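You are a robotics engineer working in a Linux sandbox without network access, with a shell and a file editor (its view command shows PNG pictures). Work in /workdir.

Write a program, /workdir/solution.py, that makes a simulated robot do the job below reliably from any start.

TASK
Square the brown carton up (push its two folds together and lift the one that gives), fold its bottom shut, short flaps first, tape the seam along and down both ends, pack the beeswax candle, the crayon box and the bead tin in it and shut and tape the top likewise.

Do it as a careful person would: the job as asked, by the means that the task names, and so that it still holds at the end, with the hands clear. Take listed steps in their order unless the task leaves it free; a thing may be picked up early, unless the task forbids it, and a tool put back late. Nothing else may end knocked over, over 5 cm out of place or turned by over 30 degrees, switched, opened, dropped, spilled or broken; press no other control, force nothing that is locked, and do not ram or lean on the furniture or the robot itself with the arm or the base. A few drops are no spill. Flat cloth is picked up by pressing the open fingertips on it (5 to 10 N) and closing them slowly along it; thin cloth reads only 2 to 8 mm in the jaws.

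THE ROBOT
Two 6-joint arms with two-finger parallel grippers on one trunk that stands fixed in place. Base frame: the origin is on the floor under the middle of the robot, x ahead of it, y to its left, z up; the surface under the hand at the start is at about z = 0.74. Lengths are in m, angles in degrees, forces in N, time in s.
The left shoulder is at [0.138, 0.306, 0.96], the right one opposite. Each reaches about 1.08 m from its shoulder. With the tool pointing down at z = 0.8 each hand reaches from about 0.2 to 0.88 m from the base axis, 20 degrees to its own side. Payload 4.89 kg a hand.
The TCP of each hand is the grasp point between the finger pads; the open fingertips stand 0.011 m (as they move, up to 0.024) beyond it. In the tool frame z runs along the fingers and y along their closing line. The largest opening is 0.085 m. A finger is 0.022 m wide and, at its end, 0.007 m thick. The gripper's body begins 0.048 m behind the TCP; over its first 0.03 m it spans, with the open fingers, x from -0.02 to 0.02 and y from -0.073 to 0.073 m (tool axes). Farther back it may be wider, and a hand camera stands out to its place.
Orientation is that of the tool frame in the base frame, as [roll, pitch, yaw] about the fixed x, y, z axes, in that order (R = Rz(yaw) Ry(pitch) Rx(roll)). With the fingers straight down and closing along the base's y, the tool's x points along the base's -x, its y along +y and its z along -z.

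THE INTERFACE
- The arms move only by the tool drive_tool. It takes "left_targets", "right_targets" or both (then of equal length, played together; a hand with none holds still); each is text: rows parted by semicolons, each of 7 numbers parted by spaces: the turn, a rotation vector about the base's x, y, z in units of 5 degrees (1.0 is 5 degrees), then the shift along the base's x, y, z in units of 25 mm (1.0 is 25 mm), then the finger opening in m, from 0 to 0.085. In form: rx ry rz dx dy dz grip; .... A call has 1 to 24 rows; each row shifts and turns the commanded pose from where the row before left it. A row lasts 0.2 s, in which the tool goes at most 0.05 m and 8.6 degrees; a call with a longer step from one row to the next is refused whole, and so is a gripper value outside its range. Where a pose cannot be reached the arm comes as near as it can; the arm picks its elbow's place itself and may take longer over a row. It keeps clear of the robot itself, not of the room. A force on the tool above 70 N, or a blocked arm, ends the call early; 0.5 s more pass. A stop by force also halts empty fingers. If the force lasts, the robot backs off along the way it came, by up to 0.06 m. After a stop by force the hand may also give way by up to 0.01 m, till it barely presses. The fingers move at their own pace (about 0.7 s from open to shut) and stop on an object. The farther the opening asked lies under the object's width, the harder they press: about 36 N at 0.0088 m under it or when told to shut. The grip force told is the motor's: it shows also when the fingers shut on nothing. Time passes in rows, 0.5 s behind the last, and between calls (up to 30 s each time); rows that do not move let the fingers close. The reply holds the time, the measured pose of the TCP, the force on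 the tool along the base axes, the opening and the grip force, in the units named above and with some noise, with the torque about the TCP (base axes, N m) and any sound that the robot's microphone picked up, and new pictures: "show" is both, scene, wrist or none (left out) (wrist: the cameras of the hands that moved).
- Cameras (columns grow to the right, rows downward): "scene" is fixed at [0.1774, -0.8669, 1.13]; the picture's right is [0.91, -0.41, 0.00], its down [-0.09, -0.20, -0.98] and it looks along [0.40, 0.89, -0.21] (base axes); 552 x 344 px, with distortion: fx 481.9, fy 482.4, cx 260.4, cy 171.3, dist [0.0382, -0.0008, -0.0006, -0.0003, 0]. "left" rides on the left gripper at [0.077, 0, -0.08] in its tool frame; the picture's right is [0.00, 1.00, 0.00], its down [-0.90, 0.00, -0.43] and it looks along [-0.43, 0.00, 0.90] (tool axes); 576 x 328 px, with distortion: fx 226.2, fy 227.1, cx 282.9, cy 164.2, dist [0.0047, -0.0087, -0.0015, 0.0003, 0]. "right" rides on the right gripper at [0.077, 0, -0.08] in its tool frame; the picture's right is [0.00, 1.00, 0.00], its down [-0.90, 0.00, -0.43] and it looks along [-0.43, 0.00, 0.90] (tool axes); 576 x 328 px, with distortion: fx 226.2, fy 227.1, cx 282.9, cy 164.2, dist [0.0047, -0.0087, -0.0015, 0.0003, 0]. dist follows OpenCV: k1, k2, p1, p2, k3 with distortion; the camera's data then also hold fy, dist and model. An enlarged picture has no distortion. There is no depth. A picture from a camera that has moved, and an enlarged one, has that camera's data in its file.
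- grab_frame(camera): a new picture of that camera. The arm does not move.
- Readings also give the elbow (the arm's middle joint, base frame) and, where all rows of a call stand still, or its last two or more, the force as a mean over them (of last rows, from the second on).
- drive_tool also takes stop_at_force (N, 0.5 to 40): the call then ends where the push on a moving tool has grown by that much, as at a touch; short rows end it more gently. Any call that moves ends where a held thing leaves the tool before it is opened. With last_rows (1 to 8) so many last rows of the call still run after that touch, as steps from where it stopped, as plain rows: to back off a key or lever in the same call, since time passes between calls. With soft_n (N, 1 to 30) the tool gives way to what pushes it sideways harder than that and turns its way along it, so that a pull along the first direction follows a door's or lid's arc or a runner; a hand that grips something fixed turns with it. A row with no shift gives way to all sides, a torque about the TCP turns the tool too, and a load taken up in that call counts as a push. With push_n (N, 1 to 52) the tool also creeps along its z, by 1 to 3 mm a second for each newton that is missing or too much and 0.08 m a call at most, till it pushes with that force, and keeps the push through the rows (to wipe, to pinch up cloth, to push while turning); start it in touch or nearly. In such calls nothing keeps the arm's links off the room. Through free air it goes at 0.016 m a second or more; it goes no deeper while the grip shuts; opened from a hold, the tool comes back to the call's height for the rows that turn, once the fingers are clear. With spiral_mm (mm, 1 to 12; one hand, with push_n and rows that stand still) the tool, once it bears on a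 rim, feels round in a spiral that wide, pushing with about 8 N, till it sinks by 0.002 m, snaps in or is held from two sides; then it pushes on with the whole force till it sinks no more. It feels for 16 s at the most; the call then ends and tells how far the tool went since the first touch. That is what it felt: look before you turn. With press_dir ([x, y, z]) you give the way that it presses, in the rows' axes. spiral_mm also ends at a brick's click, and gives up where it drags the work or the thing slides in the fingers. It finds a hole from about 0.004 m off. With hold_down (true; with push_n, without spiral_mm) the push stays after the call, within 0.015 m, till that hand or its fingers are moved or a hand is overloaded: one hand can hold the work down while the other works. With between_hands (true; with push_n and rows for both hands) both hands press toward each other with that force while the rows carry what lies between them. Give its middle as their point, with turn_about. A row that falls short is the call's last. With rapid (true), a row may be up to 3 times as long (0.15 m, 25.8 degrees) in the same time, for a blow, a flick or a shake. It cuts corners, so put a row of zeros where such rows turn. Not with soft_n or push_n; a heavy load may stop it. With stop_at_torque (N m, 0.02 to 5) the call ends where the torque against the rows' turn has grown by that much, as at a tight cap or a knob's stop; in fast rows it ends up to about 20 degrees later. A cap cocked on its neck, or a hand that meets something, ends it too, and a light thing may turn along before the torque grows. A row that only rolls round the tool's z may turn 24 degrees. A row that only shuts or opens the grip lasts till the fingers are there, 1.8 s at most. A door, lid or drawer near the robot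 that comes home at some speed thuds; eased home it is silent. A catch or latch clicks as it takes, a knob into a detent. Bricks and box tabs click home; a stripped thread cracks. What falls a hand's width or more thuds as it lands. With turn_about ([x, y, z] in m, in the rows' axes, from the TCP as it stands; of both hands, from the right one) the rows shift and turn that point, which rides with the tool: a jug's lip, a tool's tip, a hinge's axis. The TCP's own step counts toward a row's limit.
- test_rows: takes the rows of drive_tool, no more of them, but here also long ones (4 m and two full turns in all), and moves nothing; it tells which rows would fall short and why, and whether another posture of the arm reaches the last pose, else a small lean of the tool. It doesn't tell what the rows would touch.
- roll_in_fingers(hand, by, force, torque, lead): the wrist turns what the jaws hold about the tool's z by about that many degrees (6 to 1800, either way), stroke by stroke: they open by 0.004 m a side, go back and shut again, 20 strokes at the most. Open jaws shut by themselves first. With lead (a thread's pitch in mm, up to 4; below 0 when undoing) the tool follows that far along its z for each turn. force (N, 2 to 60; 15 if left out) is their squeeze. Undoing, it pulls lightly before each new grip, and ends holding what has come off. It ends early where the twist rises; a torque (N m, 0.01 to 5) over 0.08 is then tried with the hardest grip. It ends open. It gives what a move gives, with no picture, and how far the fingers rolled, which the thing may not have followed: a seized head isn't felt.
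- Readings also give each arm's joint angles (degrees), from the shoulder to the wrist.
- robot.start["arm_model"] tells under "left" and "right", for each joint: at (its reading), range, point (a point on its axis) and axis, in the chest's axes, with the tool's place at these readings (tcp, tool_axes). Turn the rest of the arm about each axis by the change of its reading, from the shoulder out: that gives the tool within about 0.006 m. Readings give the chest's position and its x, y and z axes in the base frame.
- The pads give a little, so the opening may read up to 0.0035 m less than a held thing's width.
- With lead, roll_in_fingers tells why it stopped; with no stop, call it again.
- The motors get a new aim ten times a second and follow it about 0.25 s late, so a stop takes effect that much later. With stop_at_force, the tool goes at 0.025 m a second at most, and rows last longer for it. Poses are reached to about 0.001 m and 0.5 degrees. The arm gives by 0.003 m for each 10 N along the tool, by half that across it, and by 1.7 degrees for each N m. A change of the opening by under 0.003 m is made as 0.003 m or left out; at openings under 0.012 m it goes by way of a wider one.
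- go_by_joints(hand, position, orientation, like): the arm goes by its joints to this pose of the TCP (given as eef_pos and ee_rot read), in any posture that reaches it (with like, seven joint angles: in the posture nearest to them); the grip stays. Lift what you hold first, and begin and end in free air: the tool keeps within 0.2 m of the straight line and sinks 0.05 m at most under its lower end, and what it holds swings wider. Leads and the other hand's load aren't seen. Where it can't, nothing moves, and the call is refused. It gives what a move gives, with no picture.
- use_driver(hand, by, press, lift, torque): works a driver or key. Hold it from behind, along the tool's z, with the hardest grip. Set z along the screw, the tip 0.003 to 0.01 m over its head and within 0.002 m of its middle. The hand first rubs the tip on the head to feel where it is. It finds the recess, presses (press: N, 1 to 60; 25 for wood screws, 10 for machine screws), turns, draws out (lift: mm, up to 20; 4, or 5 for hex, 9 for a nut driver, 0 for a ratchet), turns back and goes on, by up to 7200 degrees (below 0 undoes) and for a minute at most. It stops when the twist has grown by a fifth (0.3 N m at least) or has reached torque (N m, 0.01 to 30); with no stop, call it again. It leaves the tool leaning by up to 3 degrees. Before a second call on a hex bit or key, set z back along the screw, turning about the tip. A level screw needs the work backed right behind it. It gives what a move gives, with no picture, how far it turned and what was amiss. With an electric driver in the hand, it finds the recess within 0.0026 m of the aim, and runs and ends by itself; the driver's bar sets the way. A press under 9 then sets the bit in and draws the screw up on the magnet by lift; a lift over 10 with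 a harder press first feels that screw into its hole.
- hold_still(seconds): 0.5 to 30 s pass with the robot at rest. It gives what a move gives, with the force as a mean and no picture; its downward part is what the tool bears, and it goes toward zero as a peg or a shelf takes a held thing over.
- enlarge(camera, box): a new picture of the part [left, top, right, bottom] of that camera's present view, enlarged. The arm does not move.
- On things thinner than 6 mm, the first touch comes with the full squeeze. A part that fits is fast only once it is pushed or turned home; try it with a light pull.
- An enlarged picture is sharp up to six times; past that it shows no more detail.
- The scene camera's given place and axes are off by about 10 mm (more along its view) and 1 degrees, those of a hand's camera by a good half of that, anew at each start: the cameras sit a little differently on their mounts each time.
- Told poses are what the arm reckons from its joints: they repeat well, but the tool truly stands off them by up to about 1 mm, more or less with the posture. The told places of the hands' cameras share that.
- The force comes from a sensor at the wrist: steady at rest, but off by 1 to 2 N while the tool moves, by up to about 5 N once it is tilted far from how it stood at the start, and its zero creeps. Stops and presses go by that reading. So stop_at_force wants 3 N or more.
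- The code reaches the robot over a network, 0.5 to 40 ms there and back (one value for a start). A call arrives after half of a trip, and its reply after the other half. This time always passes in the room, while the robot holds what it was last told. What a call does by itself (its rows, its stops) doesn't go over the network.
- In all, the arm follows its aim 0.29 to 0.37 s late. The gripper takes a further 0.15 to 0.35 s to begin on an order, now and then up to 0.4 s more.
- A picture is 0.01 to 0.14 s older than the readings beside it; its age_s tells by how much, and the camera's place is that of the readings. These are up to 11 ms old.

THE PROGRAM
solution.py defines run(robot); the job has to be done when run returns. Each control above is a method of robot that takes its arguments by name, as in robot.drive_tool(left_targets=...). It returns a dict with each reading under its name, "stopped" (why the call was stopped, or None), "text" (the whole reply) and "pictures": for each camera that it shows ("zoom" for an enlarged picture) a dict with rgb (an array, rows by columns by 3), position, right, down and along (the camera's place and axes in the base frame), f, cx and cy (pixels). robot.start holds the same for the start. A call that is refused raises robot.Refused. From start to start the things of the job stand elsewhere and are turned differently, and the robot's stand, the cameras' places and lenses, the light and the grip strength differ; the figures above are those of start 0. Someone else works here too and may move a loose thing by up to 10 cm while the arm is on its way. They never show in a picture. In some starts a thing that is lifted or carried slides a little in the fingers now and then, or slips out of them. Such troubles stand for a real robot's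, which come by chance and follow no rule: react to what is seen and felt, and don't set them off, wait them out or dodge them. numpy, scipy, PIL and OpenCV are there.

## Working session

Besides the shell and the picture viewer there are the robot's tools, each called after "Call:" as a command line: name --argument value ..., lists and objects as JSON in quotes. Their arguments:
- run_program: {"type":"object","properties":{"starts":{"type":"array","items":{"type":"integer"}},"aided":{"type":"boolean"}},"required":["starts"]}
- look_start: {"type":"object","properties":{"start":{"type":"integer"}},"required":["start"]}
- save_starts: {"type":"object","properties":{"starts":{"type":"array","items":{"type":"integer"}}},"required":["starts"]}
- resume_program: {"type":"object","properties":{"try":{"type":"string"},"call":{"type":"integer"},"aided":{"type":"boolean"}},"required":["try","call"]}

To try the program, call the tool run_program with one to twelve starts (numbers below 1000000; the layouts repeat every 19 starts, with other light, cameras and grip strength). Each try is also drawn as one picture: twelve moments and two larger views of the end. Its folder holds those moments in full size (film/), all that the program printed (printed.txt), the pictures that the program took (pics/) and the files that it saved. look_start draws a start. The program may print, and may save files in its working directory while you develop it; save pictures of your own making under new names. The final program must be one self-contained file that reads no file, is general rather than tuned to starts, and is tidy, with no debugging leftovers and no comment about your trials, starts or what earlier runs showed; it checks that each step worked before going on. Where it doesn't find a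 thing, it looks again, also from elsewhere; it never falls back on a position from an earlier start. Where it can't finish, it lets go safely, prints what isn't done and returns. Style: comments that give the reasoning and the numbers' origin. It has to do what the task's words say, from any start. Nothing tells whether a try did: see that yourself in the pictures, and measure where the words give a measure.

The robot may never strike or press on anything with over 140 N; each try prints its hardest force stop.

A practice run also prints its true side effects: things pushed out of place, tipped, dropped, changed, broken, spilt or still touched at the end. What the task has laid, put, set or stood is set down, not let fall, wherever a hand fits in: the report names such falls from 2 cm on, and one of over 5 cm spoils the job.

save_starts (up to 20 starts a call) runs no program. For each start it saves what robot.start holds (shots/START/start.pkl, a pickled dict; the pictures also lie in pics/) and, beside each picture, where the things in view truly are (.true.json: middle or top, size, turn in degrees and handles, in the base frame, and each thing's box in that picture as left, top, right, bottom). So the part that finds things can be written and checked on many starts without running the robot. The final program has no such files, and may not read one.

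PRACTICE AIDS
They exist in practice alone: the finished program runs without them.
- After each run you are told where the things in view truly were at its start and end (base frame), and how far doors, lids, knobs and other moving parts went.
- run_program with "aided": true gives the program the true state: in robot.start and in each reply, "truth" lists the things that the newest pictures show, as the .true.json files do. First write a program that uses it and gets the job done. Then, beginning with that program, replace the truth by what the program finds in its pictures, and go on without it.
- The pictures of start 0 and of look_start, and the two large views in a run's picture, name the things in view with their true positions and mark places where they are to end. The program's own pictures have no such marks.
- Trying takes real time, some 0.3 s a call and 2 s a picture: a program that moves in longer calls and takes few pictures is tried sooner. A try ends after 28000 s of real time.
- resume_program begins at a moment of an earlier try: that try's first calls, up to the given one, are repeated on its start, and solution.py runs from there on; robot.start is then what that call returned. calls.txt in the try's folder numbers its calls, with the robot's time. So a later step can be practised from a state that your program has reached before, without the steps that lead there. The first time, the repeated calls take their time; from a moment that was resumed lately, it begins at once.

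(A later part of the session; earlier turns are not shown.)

View /workdir/runs/030_start14/film.png

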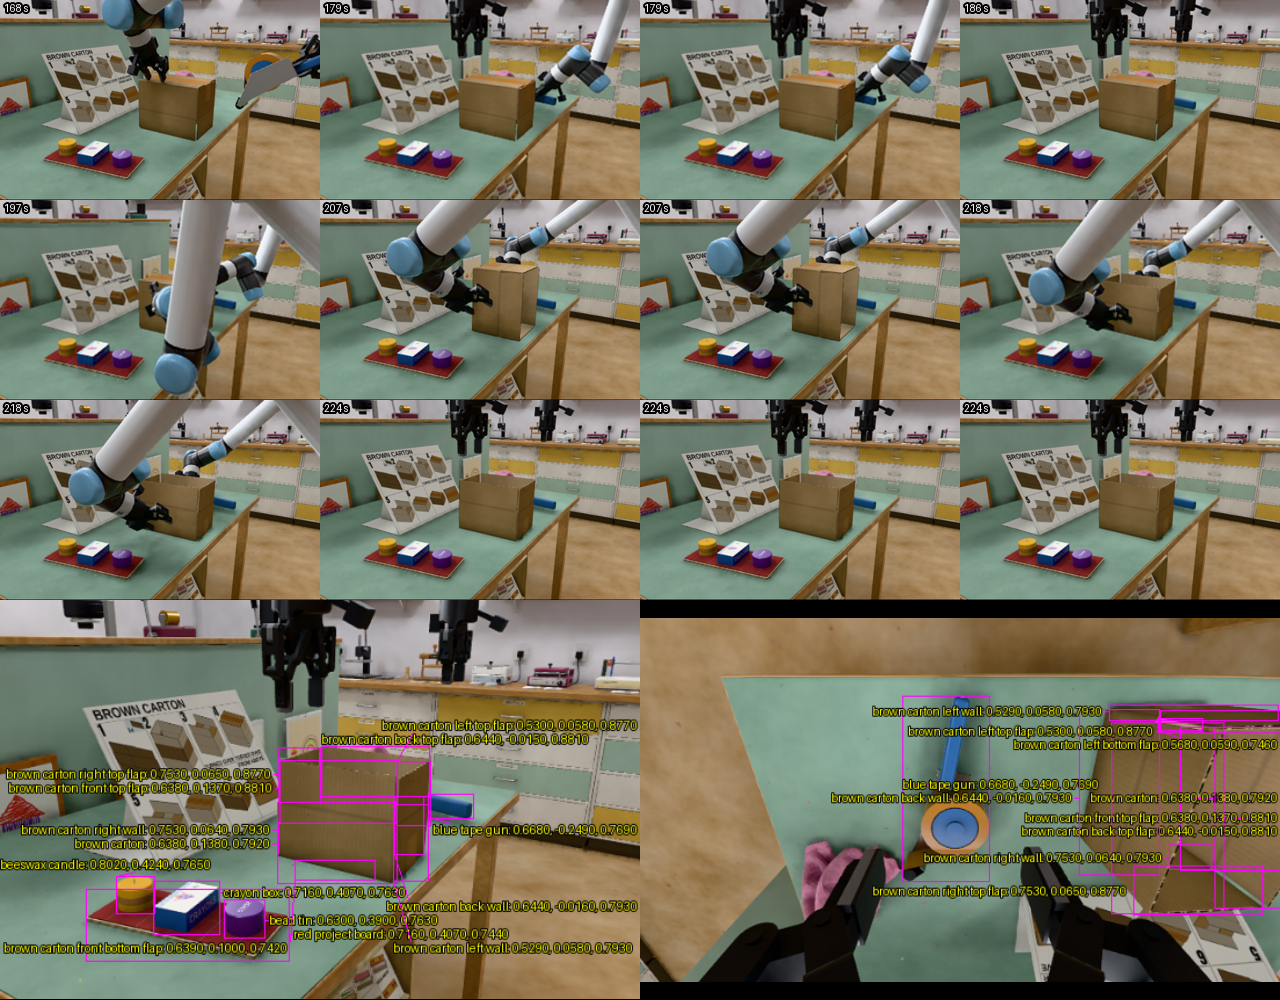

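```bash
cd /workdir; cat dev/lib1.py
```

```text
import numpy as np, time
from scipy.spatial.transform import Rotation as Rot
np.set_printoptions(precision=4,suppress=True,linewidth=160)
X,Y,Z=np.eye(3)
def unit(v):
    v=np.asarray(v,float); return v/np.linalg.norm(v)
def rot(axis,deg): return Rot.from_rotvec(unit(axis)*np.radians(deg)).as_matrix()
def tool(z,x=None,y=None):
    z=unit(z)
    if y is not None:
        y=unit(y-z*np.dot(y,z)); x=np.cross(y,z)
    else:
        x=np.asarray(x,float); x=unit(x-z*np.dot(x,z)); y=np.cross(z,x)
    return np.column_stack([x,y,z])
DOWN=tool(-Z,y=Y)
class Bot:
    def __init__(s,robot):
        s.r=robot; s.last=robot.start; s.cmd={}; s.grip={}; s.truth={}; s.n=0
        s.take(robot.start)
        for h in ('left','right'):
            s.cmd[h]=s.pose(h); s.grip[h]=min(0.085,round(s.last[h+'_gripper_width'],3))
    def take(s,r):
        if 'left_eef_pos' in r: s.last=r
        t=r.get('truth')
        if t:
            if isinstance(t,dict): t=t.get('things',t)
            for k in t: s.truth[k['name']]=k
        return r
    def call(s,name,**kw):
        s.n+=1
        r=s.take(getattr(s.r,name)(**kw))
        for l in r['text'].split('\n'):
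            if l.startswith('heard'): print('   ',s.n,l)
        return r
    def pose(s,h):
        return np.array(s.last[h+'_eef_pos']),Rot.from_euler('xyz',s.last[h+'_ee_rot'],degrees=True).as_matrix()
    def force(s,h): return np.array(s.last[h+'_ft_force'])
    def sync(s,h): s.cmd[h]=s.pose(h)
    def play(s,paths,**kw):
        "paths: hand -> list of (p,R,grip) absolute, one per row"
        n=len(next(iter(paths.values())))
        show=kw.pop('show',None)
        for a in range(0,n,24):
            args={}
            for h,path in paths.items():
                p0,R0=s.cmd[h]; rows=[]
                for p,R,g in path[a:a+24]:
                    rv=np.degrees(Rot.from_matrix(R@R0.T).as_rotvec())/5; d=(p-p0)/0.025
                    rows.append(' '.join('%.5f'%v for v in [*rv,*d])+' %.4f'%g); p0,R0=p,R
                args[h+'_targets']='; '.join(rows)
            if show and a+24>=n: args['show']=show
            r=s.call('drive_tool',**args,**kw)
            for h,path in paths.items():
                p,R,g=path[a:a+24][-1]; s.cmd[h]=(p,R); s.grip[h]=g
            if 'out of reach' in r['text']:
                print('   SHORT:',[l for l in r['text'].split('\n') if 'out of reach' in l])
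                for h in paths:
                    if h+' hand out of reach' in r['text']: s.sync(h)
                return r
            if r['stopped']:
                for h in s.cmd: s.sync(h)
                print('   stopped:',r['stopped'][:90])
                return r
        return r
    def move(s,left=None,right=None,v=0.04,w=8,hold=0,**kw):
        "left/right: (p,R,grip) or list of these; None entries keep the value"
        goals={h:(g if isinstance(g,list) else [g]) for h,g in (('left',left),('right',right)) if g is not None}
        cur={h:(*s.cmd[h],s.grip[h]) for h in goals}; paths={h:[] for h in goals}
        for k in range(max(len(g) for g in goals.values())):
            nxt={}; n=1
            for h in goals:
                g=goals[h][min(k,len(goals[h])-1)]; g=list(g)+[None]*(3-len(g))
                g=[c if a is None else a for a,c in zip(g,cur[h])]; g[0]=np.asarray(g[0],float); nxt[h]=g
                n=max(n,np.linalg.norm(g[0]-cur[h][0])/v,np.degrees(Rot.from_matrix(g[1]@cur[h][1].T).magnitude())/w)
            n=int(np.ceil(n-1e-6))
            for h in goals:
                rv=Rot.from_matrix(nxt[h][1]@cur[h][1].T).as_rotvec()
                for i in range(1,n+1):
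                    paths[h].append((cur[h][0]+(nxt[h][0]-cur[h][0])*i/n,Rot.from_rotvec(rv*i/n).as_matrix()@cur[h][1],nxt[h][2]))
            cur=nxt
        for h in paths: paths[h]+=[paths[h][-1]]*hold
        return s.play(paths,**kw)
    def rep(s,tag=''):
        o=f'[{s.n} t={s.last["time_s"]:.1f}] {tag}'
        for h in ('left','right'):
            p,R=s.pose(h); e=(p-s.cmd[h][0])*1000; a=np.degrees(Rot.from_matrix(R@s.cmd[h][1].T).magnitude())
            f=lambda a,n=1:','.join('%.*f'%(n,x) for x in a)
            o+=f' |{h[0]} p={f(p,4)} e={f(e)} a={a:.1f} F={f(s.force(h))} w={s.last[h+"_gripper_width"]*1000:.1f}'
        print(o)
    def look(s,cam): return s.call('grab_frame',camera=cam)
    def cam_at(s,cam_pos,target,down):
        "tool pose which puts the hand camera at cam_pos looking at target"
        al=unit(np.asarray(target)-cam_pos); dn=unit(down-al*np.dot(down,al)); ri=np.cross(dn,al)
        C=np.column_stack([ri,dn,al]); Ct=np.column_stack([[0,1,0],unit([-.902,0,-.431]),unit([-.431,0,.902])])
        R=C@Ct.T
        return cam_pos-R@np.array([0.077,0,-0.08]),R
    def tr(s,cam='scene',tag=''):
        s.truth={k:v for k,v in s.truth.items() if 'carton' not in k}
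        for c in cam.split(): s.look(c)
        o=tag+' '
        for k,v in sorted(s.truth.items()):
            if 'now' in v: o+=f"{k[13:].replace(' flap','').replace('bottom','B').replace('top','T')}={v['now']:.0f} "
        c=s.truth.get('brown carton')
        if c: o+=f"c={c['centre']} yaw={c['yaw']} tilt={c['tilt']}"
        print(o)
TZ=0.74
def tip(w): return float(np.interp(w,[0,.03,.05,.07,.085],[.024,.0235,.021,.016,.011]))

def square(b,B1,u1,over=145):
    c=b.truth['brown carton']; o=np.array(c['centre']); o[2]=TZ+0.0035
    u0=rot(Z,c['yaw'])@X; B0=o+u0*0.11; OP=0.05
    turn=np.degrees(np.arctan2(np.cross(u0,u1)[2],u0@u1))
    def at(be,ga,sq,k=0,lap=0.003,ll=0,lr=0,dz=0):
        u=rot(Z,turn*k)@u0; B=B0+(B1-B0)*k*[1,1,0]+dz*Z; out={}
        for h,sg,r,a,lean in (('left',-1,0.22,be,ll),('right',1,0.15,ga,lr)):
            a,l=np.radians([a,lean]); P=B+r*(sg*np.cos(a)*u+np.sin(a)*Z)
            R=tool(-np.cos(l)*Z-sg*np.sin(l)*u,x=sg*u)
            p=P+(0.0123-sq)*R[:,0]+(lap-tip(OP))*R[:,2]
            low=(p+tip(OP)*R[:,2]+0.011*R[:,0])[2]
            p[2]+=max(0,TZ+0.0005-low)
            out[h]=(p,R,OP)
        return out
    def go(seq,v=0.01,tag='',**kw): both(b,seq,v=v,**kw); b.rep(tag)
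    go([at(0,0,-.012,dz=.2),at(0,0,-.012)],v=0.04,tag='down')
    go([at(0,0,.0085)],v=0.004,tag='squeezed')
    go([at(a,0,s) for a,s in ((1,.0085),(2,.0085),(3,.0085),(4,.008),(6,.008),(10,.007),(15,.006),(20,.005))],tag='20')
    go([at(25,5,.004),at(27,15,.003,.1,.005),at(32,32,.002,.5,.008),at(38,38,.002,.9,.01),at(45,45,.002,1,.01)],v=0.012,tag='90'); b.tr()
    h=over/2
    go([at(55,55,.002,1,.01,4,2),at(64,64,.002,1,.01,8,6),at(h,h,.002,1,.01,13,11)],tag='over'); b.tr()
    go([at(60,60,.002,1,.01,6,6),at(50,48,.002,1,.01,0,6)],tag='back'); b.tr()
    go([at(60,36,.002,1,.01,0,10),at(70,24,.002,1,.01,0,18),at(80,12,.002,1,.01,0,26),at(86,5,.001,1,.01,0,30),at(90,0,0,1,.01,0,32)],tag='laid'); b.tr()
    go([at(90,0,-.02,1,.0,0,32),at(90,0,-.05,1,-.05,0,32)],tag='off'); b.tr()
def clamp_pose(C,u,az,gap,lam=40,op=0.07):
    v=np.cross(Z,u); a,l=np.radians([az,lam]); d=v*np.sin(a)-Z*np.cos(a); out={}
    for h,sg in (('left',1),('right',-1)):
        n=sg*u; R=tool(np.cos(l)*n+np.sin(l)*d,x=np.sin(l)*n-np.cos(l)*d)
        out[h]=(C-n*(0.0785+gap)-0.016*R[:,2]-0.011*R[:,0],R,op)
    return out
def both(b,seq,**kw):
    return b.move(left=[s['left'] for s in seq],right=[s['right'] for s in seq],**kw)
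def turn(b,C,u,h0,h1,C1):
    C=np.array([C[0],C[1],TZ+h0]); C1=np.array([C1[0],C1[1],TZ+h1])
    both(b,[clamp_pose(C+0.1*Z,u,45,0.05),clamp_pose(C,u,45,0.03)]); b.rep('pre')
    both(b,[clamp_pose(C,u,45,-0.003)],v=0.006); b.rep('squeeze'); b.tr()
    seq=[]
    for a in np.arange(0,91,7.5):
        k=a/90; t=np.radians(a); P=C+(C1-C)*k; P[2]=TZ+h0*np.cos(t)+h1*np.sin(t)+0.012
        seq.append(clamp_pose(P,u,45-a,-0.003))
    both(b,seq,v=0.015); b.rep('turned'); b.tr()
    both(b,[clamp_pose(C1,u,-45,-0.003)],v=0.004); b.rep('down')
    both(b,[clamp_pose(C1,u,-45,0.03)],v=0.006); b.tr()
    both(b,[clamp_pose(C1+0.15*Z,u,-45,0.05)])
def parts(b):
    for k,t in b.truth.items():
        if 'carton' in k: print(k[13:],t.get('centre'),t.get('pivot'))
def onflap(H,i,phi,r,R,w,off=0,finger=0):
    "hand pose whose fingertip (finger=+-1: that one of the open pair along tool y) lies on the flap hinged at H that folds toward i"
    t=np.radians(phi); n=-np.cos(t)*i+np.sin(t)*Z
    P=H+r*(np.sin(t)*i+np.cos(t)*Z)+n*(0.0015+off+0.011*abs(n@R[:,0])+0.0035*abs(n@R[:,1]))
    return (P-tip(w)*R[:,2]-finger*(w/2+0.0035)*R[:,1],R,w)
def leaning(i,deg): return tool(np.sin(np.radians(deg))*i-np.cos(np.radians(deg))*Z,x=-i)
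def flaps(b,C,a,hl):
    hs=hl-0.004; l=np.cross(Z,a); e=-0.012*l; RA=tool(-Z,x=-l); fs=np.sign(RA[:,1]@a)
    def far(p,off=0): return onflap(C+e+0.1117*a+hs*Z,-a,p,np.interp(p,[0,90],[.06,.066]),RA,0.085,off,fs)
    def near(p,off=0): return onflap(C+e-0.1117*a+hs*Z,a,p,np.interp(p,[0,90],[.06,.04]),leaning(a,40),0.0,off)
    def lng(sg,p,off=0,lean=55): return onflap(C+sg*0.0767*l+hl*Z,-sg*l,p,np.interp(p,[0,90],[.062,.048]),leaning(-sg*l,lean),0.05,off)
    up=lambda P,dz: (P[0]+dz*Z,P[1],P[2])
    b.move(left=[up(near(0,.03),.04),near(0,.015)],right=[up(far(0,.015),.04),far(0,.015)]); b.rep('at')
    for seq in (((0,0),(12,12),(25,27),(40,48)),((52,66),(64,82),(76,94),(88,102),(98,105))):
        b.move(left=[near(q) for p,q in seq],right=[far(p) for p,q in seq],v=0.012,hold=2); b.rep('short'); b.tr()
    P=near(105); b.move(left=[(P[0]-0.03*P[1][:,2],P[1]),(P[0]-0.12*P[1][:,2],P[1])],v=0.02); b.tr(tag='held')
    P=lng(1,0,0.02); b.move(left=[(C-0.17*a+0.15*l+(hl+0.08)*Z,leaning(unit(a-l),50),0.05),up(P,0.02),P]); b.rep('long')
    for seq in ((0,10,20),(35,55)):
        b.move(left=[lng(1,p) for p in seq],v=0.01,hold=2); b.rep('long %d'%seq[-1]); b.tr()
    P=lng(-1,0,0.02,35)
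    b.move(right=[up(far(98),0.11),up(P,0.06),P],v=0.03); b.tr(tag='A out')
    b.move(left=[lng(1,p,0,q) for p,q in ((70,48),(82,42),(90,35))]+[lng(1,90,-0.002,35)],v=0.012,hold=2); b.rep('left shut'); b.tr()
    for seq in ((0,10,20,35),(55,70,82,90)):
        b.move(right=[lng(-1,p,0,35) for p in seq],v=0.012,hold=2); b.rep('right %d'%seq[-1]); b.tr()
    b.move(left=lng(1,90,0.07,35),right=lng(-1,90,0.07,35),v=0.015); b.tr(tag='free')
def gunR(psi,a):
    n=rot(Z,psi)@X; d=np.cross(Z,n); t=np.radians(a)
    gx=-np.cos(t)*d-np.sin(t)*Z; gz=-n
    return np.column_stack([gx,np.cross(gz,gx),gz])
G=np.array([-0.052,-0.0175,0]); ROL=np.array([0.141,-0.048,0])
def gripT(phi): return tool([np.sin(np.radians(phi)),0,-np.cos(np.radians(phi))],y=Y)
def gp(P,a,psi=90,phi=35):
    Rg=gunR(psi,a); return (np.array(P)+Rg@(G-ROL),Rg@gripT(phi),0.0)
def gunrel(b):
    g=b.truth['blue tape gun']; p,R=b.pose('right'); T=gripT(35)@R.T
    print('gun rel',T@(np.array(g['centre'])-p)+G,T@(np.array(g['handles'][0])-p)+G,g['yaw'],g.get('tilt'))
def roll_over(b,C,u,h0,h1,C1,az=60,first=True):
    C=np.array([C[0],C[1],TZ+h0]); C1=np.array([C1[0],C1[1],TZ+h1])
    if first: both(b,[clamp_pose(C+0.12*Z,u,az,0.05),clamp_pose(C,u,az,0.03)])
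    else: both(b,[clamp_pose(C,u,a,0.03) for a in np.linspace(az-90,az,7)[1:]])
    b.rep('pre')
    both(b,[clamp_pose(C,u,az,-0.003)],v=0.006); b.rep('squeeze')
    seq=[]
    for a in np.arange(0,91,7.5):
        k=a/90; t=np.radians(a); P=C+(C1-C)*k; P[2]=TZ+h0*np.cos(t)+h1*np.sin(t)+0.012
        seq.append(clamp_pose(P,u,az-a,-0.003))
    both(b,seq,v=0.015); b.rep('turned')
    both(b,[clamp_pose(C1,u,az-90,-0.003)],v=0.004); b.rep('down')
    for i in range(3):
        if not both(b,[clamp_pose(C1,u,az-90,0.03)],v=0.006)['stopped']: break
    b.tr()
```

```bash
cd /workdir; for f in e8 e10 e14 e15 e17; do echo "#### $f"; cat dev/$f.py; done; cat dev/kin.py; tail -30 runs/030_start14/calls.txt; head -60 runs/030_start14/printed.txt
```

```text
#### e8
def run(robot):
    b=Bot(robot); u=-Y
    square(b,np.array([0.645,0.135,0]),u)
    c=np.array(b.truth['brown carton']['centre'])
    turn(b,c+u*0.077,u,0.1135,0.126,[0.645,0.06])
    b.move(left=([0.6,0.3,1.08],DOWN),right=([0.6,-0.15,1.08],DOWN)); b.tr(); parts(b)
#### e10
def run(robot):
    b=Bot(robot); a=X; C=np.array([0.645,0.0605,0])
    flaps(b,C,a,0.917); parts(b)
    g=b.truth['blue tape gun']; Rg=rot(Z,g['yaw']); p=np.array(g['centre'])+Rg@G; R=Rg@gripT(35)
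    b.move(right=[(p+0.25*Z,R,0.05),(p-0.06*R[:,2]+0.03*Z,R),(p,R)],left=([0.6,0.3,1.08],DOWN)); b.rep('at gun')
    b.move(right=(p,R,0.0),hold=1); b.rep('grip'); b.look('right'); gunrel(b)
    b.move(right=[(p+0.03*Z,rot(Rg[:,0],25)@R),(p+0.1*Z,rot(Rg[:,0],90)@R),(p+0.25*Z,rot(Rg[:,0],90)@R)]); b.rep('lifted'); b.look('right'); gunrel(b)
#### e14
def run(robot):
    b=Bot(robot); b.grip['right']=0.0; C=np.array([0.638,0.0625,0]); top=0.919; S={'ph':40.5,'F0':np.zeros(3)}
    def g(P,a): return gp(C+P,a,phi=S['ph'])
    def rel():
        t=b.truth['blue tape gun']; p,R=b.pose('right'); c=np.array(t['centre']); h=np.array(t['handles'][0])
        T=gripT(35)@R.T; cc=T@(c-p)+G; hh=T@(h-p)+G
        ph=35+np.degrees(np.arctan2(hh[2]-cc[2],cc[0]-hh[0]))
        zr=cc[2]+(cc[2]-hh[2])*0.141/0.094
        return ph,cc,hh,zr
    def info(tag,pic=True):
        p,R=b.pose('right'); P=p+R@gripT(S['ph']).T@(ROL-G)-C
        o=f"[{b.n}] {tag} rol={P*1000-[0,0,top*1000]} F={b.force('right')-S['F0']} tq={b.last['right_wrist_torque']} w={b.last['right_gripper_width']} L={b.force('left')}"
        if pic:
            b.call('enlarge',camera='scene',box=[210,10,420,200]); o+=' '+str(rel())
        print(o,[l for l in b.last['text'].split('\n') if 'ound' in l or 'ape' in l])
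    def comp(a):
        r=unit(gunR(90,a)@(ROL-G)); return (0.4*np.eye(3)+1.1*(np.eye(3)-np.outer(r,r)))/1000
    RL=leaning(X,40)
    def press(z,w=0.07,x=-0.08): return (C+[x,0,z+0.007]-tip(w)*RL[:,2],RL,w)
    b.move(right=[gp([0.76,-0.15,1.02],50,phi=S['ph']),g([0.14,0,0.99],80),g([0.15,0,0.95],95)],left=[press(1.06),press(1.0)]); info('hover')
    b.move(left=press(top-0.008),v=0.01,hold=2)
    b.move(right=g([0.135,0,top-0.06],100),v=0.02,hold=2); S['F0']=b.force('right'); info('beside')
    F=4; off=np.zeros(3)
    def at(x,z,n,a):
        n=np.array([np.cos(np.radians(n)),0,np.sin(np.radians(n))])
        return g(np.array([x,0,z])+0.012*n+off-comp(a)@n*F,a)
    b.move(right=at(0.1135,top-0.06,0,100),v=0.004,hold=2); info('on wall',False)
    b.move(right=at(0.1135,top-0.03,0,100),v=0.004,hold=2); info('up wall',False)
    b.move(right=at(0.1135,top-0.005,0,95),v=0.004,hold=2); info('up wall')
    b.move(right=[at(0.1135,top-0.004,25,90),at(0.112,top-0.002,50,80)],v=0.003,w=3,hold=2); info('corner1',False)
    b.move(right=[at(0.109,top,70,70),at(0.106,top,90,60)],v=0.003,w=3,hold=2); info('corner2')
    for x in (0.09,0.07,0.05):
        b.move(right=at(x,top,90,60),v=0.004,hold=2); info('top')
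    b.move(left=[press(top+0.01)],v=0.005)
    b.move(left=[press(top+0.04,x=-0.12)],v=0.015); 
    R2=leaning(-Y,35)
    b.move(left=[(np.array([0.55,0.22,1.02]),leaning(unit(X-Y),30),0.05),(np.array([0.80,0.17,1.0]),R2,0.085)]); b.rep(); b.look('left')
#### e15
def run(robot):
    b=Bot(robot); b.grip['right']=0.0; C=np.array([0.638,0.0625,0]); top=0.9215; S={'ph':41,'F0':np.array([2.4,-1.3,-2.2])}
    def g(P,a): return gp(C+P,a,phi=S['ph'])
    def rel():
        t=b.truth['blue tape gun']; p,R=b.pose('right'); c=np.array(t['centre']); h=np.array(t['handles'][0])
        T=gripT(35)@R.T; cc=T@(c-p)+G; hh=T@(h-p)+G
        ph=35+np.degrees(np.arctan2(hh[2]-cc[2],cc[0]-hh[0]))
        zr=cc[2]+(cc[2]-hh[2])*0.141/0.094
        return ph,cc,hh,zr
    def info(tag,pic=True):
        p,R=b.pose('right'); P=p+R@gripT(S['ph']).T@(ROL-G)-C
        o=f"[{b.n}] {tag} rol={P*1000-[0,0,top*1000]} F={b.force('right')-S['F0']} tq={b.last['right_wrist_torque']} w={b.last['right_gripper_width']} L={b.force('left')}"
        if pic:
            b.call('enlarge',camera='scene',box=[280,80,420,190]); o+=' ph=%.1f zr=%.4f'%rel()[::3]
        print(o,[l for l in b.last['text'].split('\n') if 'ound' in l or 'ape' in l])
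    def comp(a):
        r=unit(gunR(90,a)@(ROL-G)); return (0.4*np.eye(3)+1.1*(np.eye(3)-np.outer(r,r)))/1000

    F=4; off=np.zeros(3)
    def at(x,z,n,a,F=4):
        n=np.array([np.cos(np.radians(n)),0,np.sin(np.radians(n))])
        return g(np.array([x,0,z])+0.012*n+off-comp(a)@n*F,a)
    R2=leaning(-Y,35)
    def press(z,w=0.05,x=0.05,y=0.058): return (C+[x,y,z+0.0065]-tip(w)*R2[:,2],R2,w)
    b.move(right=at(0.045,top,90,60,5),v=0.004); info('top',False)
    b.move(right=at(-0.02,top,90,50,5),left=press(top+0.03,y=0.1),v=0.008,hold=2); info('top',False)
    b.move(left=[press(top+0.01),press(top-0.009)],v=0.01,hold=2)
    b.move(right=at(-0.06,top,90,40,5),v=0.006,hold=2); info('top',False)
    b.move(right=at(-0.104,top,90,30,5),v=0.006,hold=2); info('top')
    b.move(right=[at(-0.108,top-0.0005,110,28),at(-0.111,top-0.003,130,26)],v=0.003,w=3,hold=2); info('corner1',False)
    b.move(right=[at(-0.113,top-0.006,155,25),at(-0.114,top-0.008,180,25)],v=0.003,w=3,hold=2); info('corner2')
    for z in (0.03,0.065):
        b.move(right=at(-0.114,top-z,180,25),v=0.004,hold=2); info('wall')
    for a in (40,55,70):
        b.move(right=at(-0.114,top-0.065,180,a,3),w=3,hold=2); info('tilt %d'%a)
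    b.move(right=at(-0.13,top-0.065,180,70,0),v=0.004,hold=2); info('away')
    b.move(right=at(-0.16,top-0.065,180,70,0),v=0.004,hold=2); info('away')
#### e17
def run(robot):
    b=Bot(robot); b.grip['right']=0.0; b.grip['left']=0.05
    p,R=b.pose('left'); 
    for i in range(2): b.move(left=(p+0.08*Z,R),v=0.02)
    Rg=rot(Z,-11); p=np.array([0.669,-0.248,0.769])+Rg@(G-[0.002,0,0]); R=Rg@gripT(40.5)
    q,Q=b.pose('right')
    b.move(right=[(q+[0.08,0,0.13],Q),(q+[0.25,-0.2,0.13],Q),(p+0.2*Z,rot(Rg[:,0],90)@R),(p+0.06*Z,rot(Rg[:,0],45)@R),(p+0.015*Z,R)],left=([0.6,0.3,1.05],DOWN,0.07)); b.rep('over'); 
    b.move(right=(p-0.002*Z,R),v=0.004); b.rep('down')
    b.move(right=(None,None,0.05)); b.move(right=[(p-0.06*R[:,2]+0.03*Z,R),(p+0.25*Z,R),([0.58,-0.2,1.05],DOWN,0.07)]); b.tr('scene right'); print(b.truth['blue tape gun'])
    b.move(left=b.cam_at(np.array([0.62,0.1,1.15]),[0.1,-0.1,0.8],np.array([0,1.,0]))); b.look('left'); b.move(left=([0.6,0.3,1.05],DOWN,0.07))
    C=np.array([0.641,0.061]); u=rot(Z,2)@-Y
    roll_over(b,C,u,0.126,0.1135,C)
    roll_over(b,C,u,0.1135,0.0555,C,first=False)
    C=np.array([*C,TZ+0.0555]); both(b,[clamp_pose(C+0.2*Z,u,-30,0.06)])
    b.move(left=([0.6,0.3,1.05],DOWN,0.07),right=([0.58,-0.25,1.05],DOWN,0.07)); b.tr(); parts(b)
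import numpy as np
X,Y,Z=np.eye(3)
LIM=np.array([[-170,170],[-95,112],[2,164],[-66,273],[-170,170],[-175,175]])
def wrap(a): return (a+180)%360-180
def ik(hand,p,R,flip=False):
    "joint angles (6) and key points; None if out of reach"
    sg=1 if hand=='right' else -1
    base=np.array([0.06,-0.42*sg,0.96]); z=R[:,2]; w=p-0.242*z-base
    d=np.hypot(w[0],w[1])
    if d<0.14: return None
    a=np.arctan2(w[1],w[0])-sg*np.arcsin(0.134/d)
    er=np.array([np.cos(a),np.sin(a),0]); el=np.cross(Z,er)
    link=np.cross(z,el); n=np.linalg.norm(link)
    if n<1e-6: return None
    link/=n
    if flip: link=-link
    psi=np.degrees(np.arctan2(-link[2],link@er))
    q6=np.degrees(np.arctan2(z@np.cross(el,link),sg*z@el))
    k=w-0.1*link; r,h=k@er,k[2]; D=np.hypot(r,h)
    c=(D*D-0.425**2-0.392**2)/(2*0.425*0.392)
    if abs(c)>1: return None
    q4=np.arccos(c); q2=np.arctan2(r,h)-np.arctan2(0.392*np.sin(q4),0.425+0.392*np.cos(q4))
    q5=np.degrees(q2+q4)-psi
    q5=(q5+66+10)%360-76
    # roll: zero where tool x = -link
    q7=sg*np.degrees(np.arctan2(np.cross(-link,R[:,0])@z,-link@R[:,0]))
    q=np.array([sg*np.degrees(a),np.degrees(q2),np.degrees(q4),q5,q6,q7])
    elbow=base+0.425*(np.sin(q2)*er+np.cos(q2)*Z)
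    w1=base+r*er+h*Z
    return q,dict(base=base,elbow=elbow,w1=w1,w2=w1+sg*0.134*el,wc=w+base,tcp=p,lat=sg*el)
if __name__=='__main__':
    from scipy.spatial.transform import Rotation as Rot
    for h,p,e,q in (('left',[0.4594,0.5288,1.0033],[180,0.1,-179.9],[-34.2,-10.5,120.3,109.9,89.9,-34.1]),('right',[0.5611,0.0082,1.0733],[-179.9,0.1,180],[28.8,21.5,74.4,95.9,90.1,28.8]),
      ('right',[0.7893,-0.2732,0.8561],[-151.8,26.0,-41.6],[-10.7,42.1,81.4,117.0,52.9,-144.7]),('left',[0.5507,0.2806,1.1798],[153.8,-89.8,-63.7],[-27.3,13.8,89.8,14.1,27.3,0.5])):
        print(np.round(ik(h,np.array(p),Rot.from_euler('xyz',e,degrees=True).as_matrix())[0],1),q)
99 168.1 s enlarge
100 169.6 s drive_tool
101 170.4 s drive_tool
102 175.8 s drive_tool
103 179.1 s drive_tool
104 180.7 s drive_tool
105 182.1 s drive_tool
106 185.5 s drive_tool
107 185.6 s grab_frame
108 185.6 s grab_frame
109 189.4 s drive_tool
110 189.5 s grab_frame
111 193.3 s drive_tool
112 197.1 s drive_tool
113 199.7 s drive_tool
114 203.1 s drive_tool
115 204.3 s drive_tool
116 205.2 s drive_tool
117 206.7 s drive_tool
118 206.7 s grab_frame
119 209.8 s drive_tool
120 211.6 s drive_tool
121 214.9 s drive_tool
122 216.1 s drive_tool
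123 217.2 s drive_tool
124 218.4 s drive_tool
125 218.4 s grab_frame
126 220.3 s drive_tool
127 224.1 s drive_tool
128 224.1 s grab_frame
[4 t=179.1] over |l p=0.5998,0.2997,1.0446 e=-0.2,-0.3,-5.4 a=0.5 F=0.3,-0.1,0.2 w=70.0 |r p=0.6118,-0.2555,0.7839 e=-0.9,-0.6,-0.1 a=0.3 F=0.1,-0.8,-4.1 w=22.0
[5 t=180.7] down |l p=0.5998,0.2996,1.0446 e=-0.2,-0.4,-5.4 a=0.5 F=0.2,-0.1,0.1 w=70.0 |r p=0.6116,-0.2551,0.7671 e=-1.1,-0.2,0.1 a=0.4 F=-0.4,-1.2,-3.2 w=22.0
 back B=90 back T=1 back wall=91 front B=90 front T=2 left T=0 left wall=89 right B=90 right T=0 right wall=89 c=[0.639, 0.138, 0.866] yaw=-178.0 tilt=90
{'name': 'blue tape gun', 'centre': [0.668, -0.249, 0.769], 'size': [0.307, 0.125, 0.058], 'yaw': -11.0, 'tilt': 0, 'foot_top_z': [0.74, 0.798], 'handles': [[0.573, -0.248, 0.769]]}
[13 t=197.1] pre |l p=0.6351,0.1882,0.8612 e=0.2,-0.5,-5.7 a=0.6 F=0.1,-1.0,-0.9 w=70.0 |r p=0.6429,-0.0676,0.8668 e=-1.0,-0.8,-0.1 a=0.3 F=1.8,-3.1,1.9 w=70.7
[14 t=199.7] squeeze |l p=0.6366,0.1582,0.8606 e=0.5,2.5,-6.3 a=0.4 F=0.4,7.4,-1.5 w=70.7 |r p=0.6425,-0.0370,0.8664 e=-0.2,-3.2,-0.5 a=0.2 F=2.2,-10.5,2.1 w=71.1
[15 t=203.1] turned |l p=0.6379,0.1576,0.8615 e=-0.7,1.8,-5.6 a=0.3 F=-2.5,7.6,-1.0 w=71.1 |r p=0.6457,-0.0378,0.8668 e=0.5,-4.1,-0.3 a=0.5 F=6.4,-8.7,1.0 w=71.7
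[16 t=204.3] down |l p=0.6390,0.1577,0.8508 e=0.4,1.9,-4.3 a=0.6 F=-0.6,7.4,2.9 w=71.7 |r p=0.6455,-0.0379,0.8561 e=0.3,-4.2,1.0 a=0.2 F=4.5,-10.0,5.8 w=71.7
   stopped: stopped in row 3 (left hand): the held thing left the tool; the commanded pose is now the 
 back B=90 back T=1 back wall=91 front B=90 front T=1 left T=0 right B=90 right T=0 right wall=89 c=[0.643, 0.137, 0.854] yaw=-89.0 tilt=91
[20 t=209.8] pre |l p=0.6352,0.1887,0.8550 e=0.3,0.0,0.6 a=0.2 F=0.1,-1.0,-1.4 w=70.0 |r p=0.6432,-0.0668,0.8550 e=-0.7,0.0,0.6 a=0.2 F=2.2,-2.0,1.8 w=70.3
[21 t=211.6] squeeze |l p=0.6359,0.1586,0.8543 e=-0.2,2.9,-0.1 a=0.3 F=-0.7,8.8,-2.1 w=70.7 |r p=0.6438,-0.0366,0.8552 e=1.1,-2.8,0.8 a=0.2 F=3.3,-11.2,2.5 w=71.1
[22 t=214.9] turned |l p=0.6392,0.1588,0.8094 e=0.6,3.0,0.3 a=0.2 F=-0.3,8.2,-2.7 w=70.7 |r p=0.6460,-0.0367,0.8095 e=0.8,-3.0,0.4 a=0.1 F=3.4,-9.9,1.7 w=71.1
[23 t=216.1] down |l p=0.6390,0.1586,0.7982 e=0.4,2.8,1.1 a=0.1 F=0.6,7.9,-0.2 w=70.7 |r p=0.6463,-0.0366,0.7991 e=1.1,-2.9,2.0 a=0.1 F=3.4,-10.7,6.3 w=71.7
   stopped: stopped in row 3 (right hand): the held thing left the tool; the commanded pose is now the
 back B=90 back T=1 back wall=91 front B=90 front T=1 left T=0 left wall=89 right B=90 right T=0 right wall=89 c=[0.638, 0.138, 0.792] yaw=2.0 tilt=90
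 back B=90 back T=1 back wall=91 front B=90 front T=1 left T=0 left wall=89 right B=90 right T=0 right wall=89 c=[0.638, 0.138, 0.792] yaw=2.0 tilt=90
 [0.638, 0.138, 0.792] None
front top flap [0.638, 0.137, 0.881] [0.638, 0.138, 0.843]
back top flap [0.644, -0.015, 0.881] [0.644, -0.016, 0.843]
left top flap [0.53, 0.058, 0.877] [0.529, 0.058, 0.839]
right top flap [0.753, 0.065, 0.877] [0.753, 0.065, 0.839]
back wall [0.644, -0.016, 0.793] [0.754, -0.01, 0.793]
left wall [0.529, 0.058, 0.793] [0.534, -0.017, 0.793]
front bottom flap [0.639, 0.1, 0.742] [0.638, 0.138, 0.742]
right wall [0.753, 0.064, 0.793] [0.748, 0.139, 0.792]
right bottom flap [0.715, 0.063, 0.746] [0.753, 0.064, 0.746]
back bottom flap [0.643, 0.022, 0.742] [0.644, -0.016, 0.742]
```

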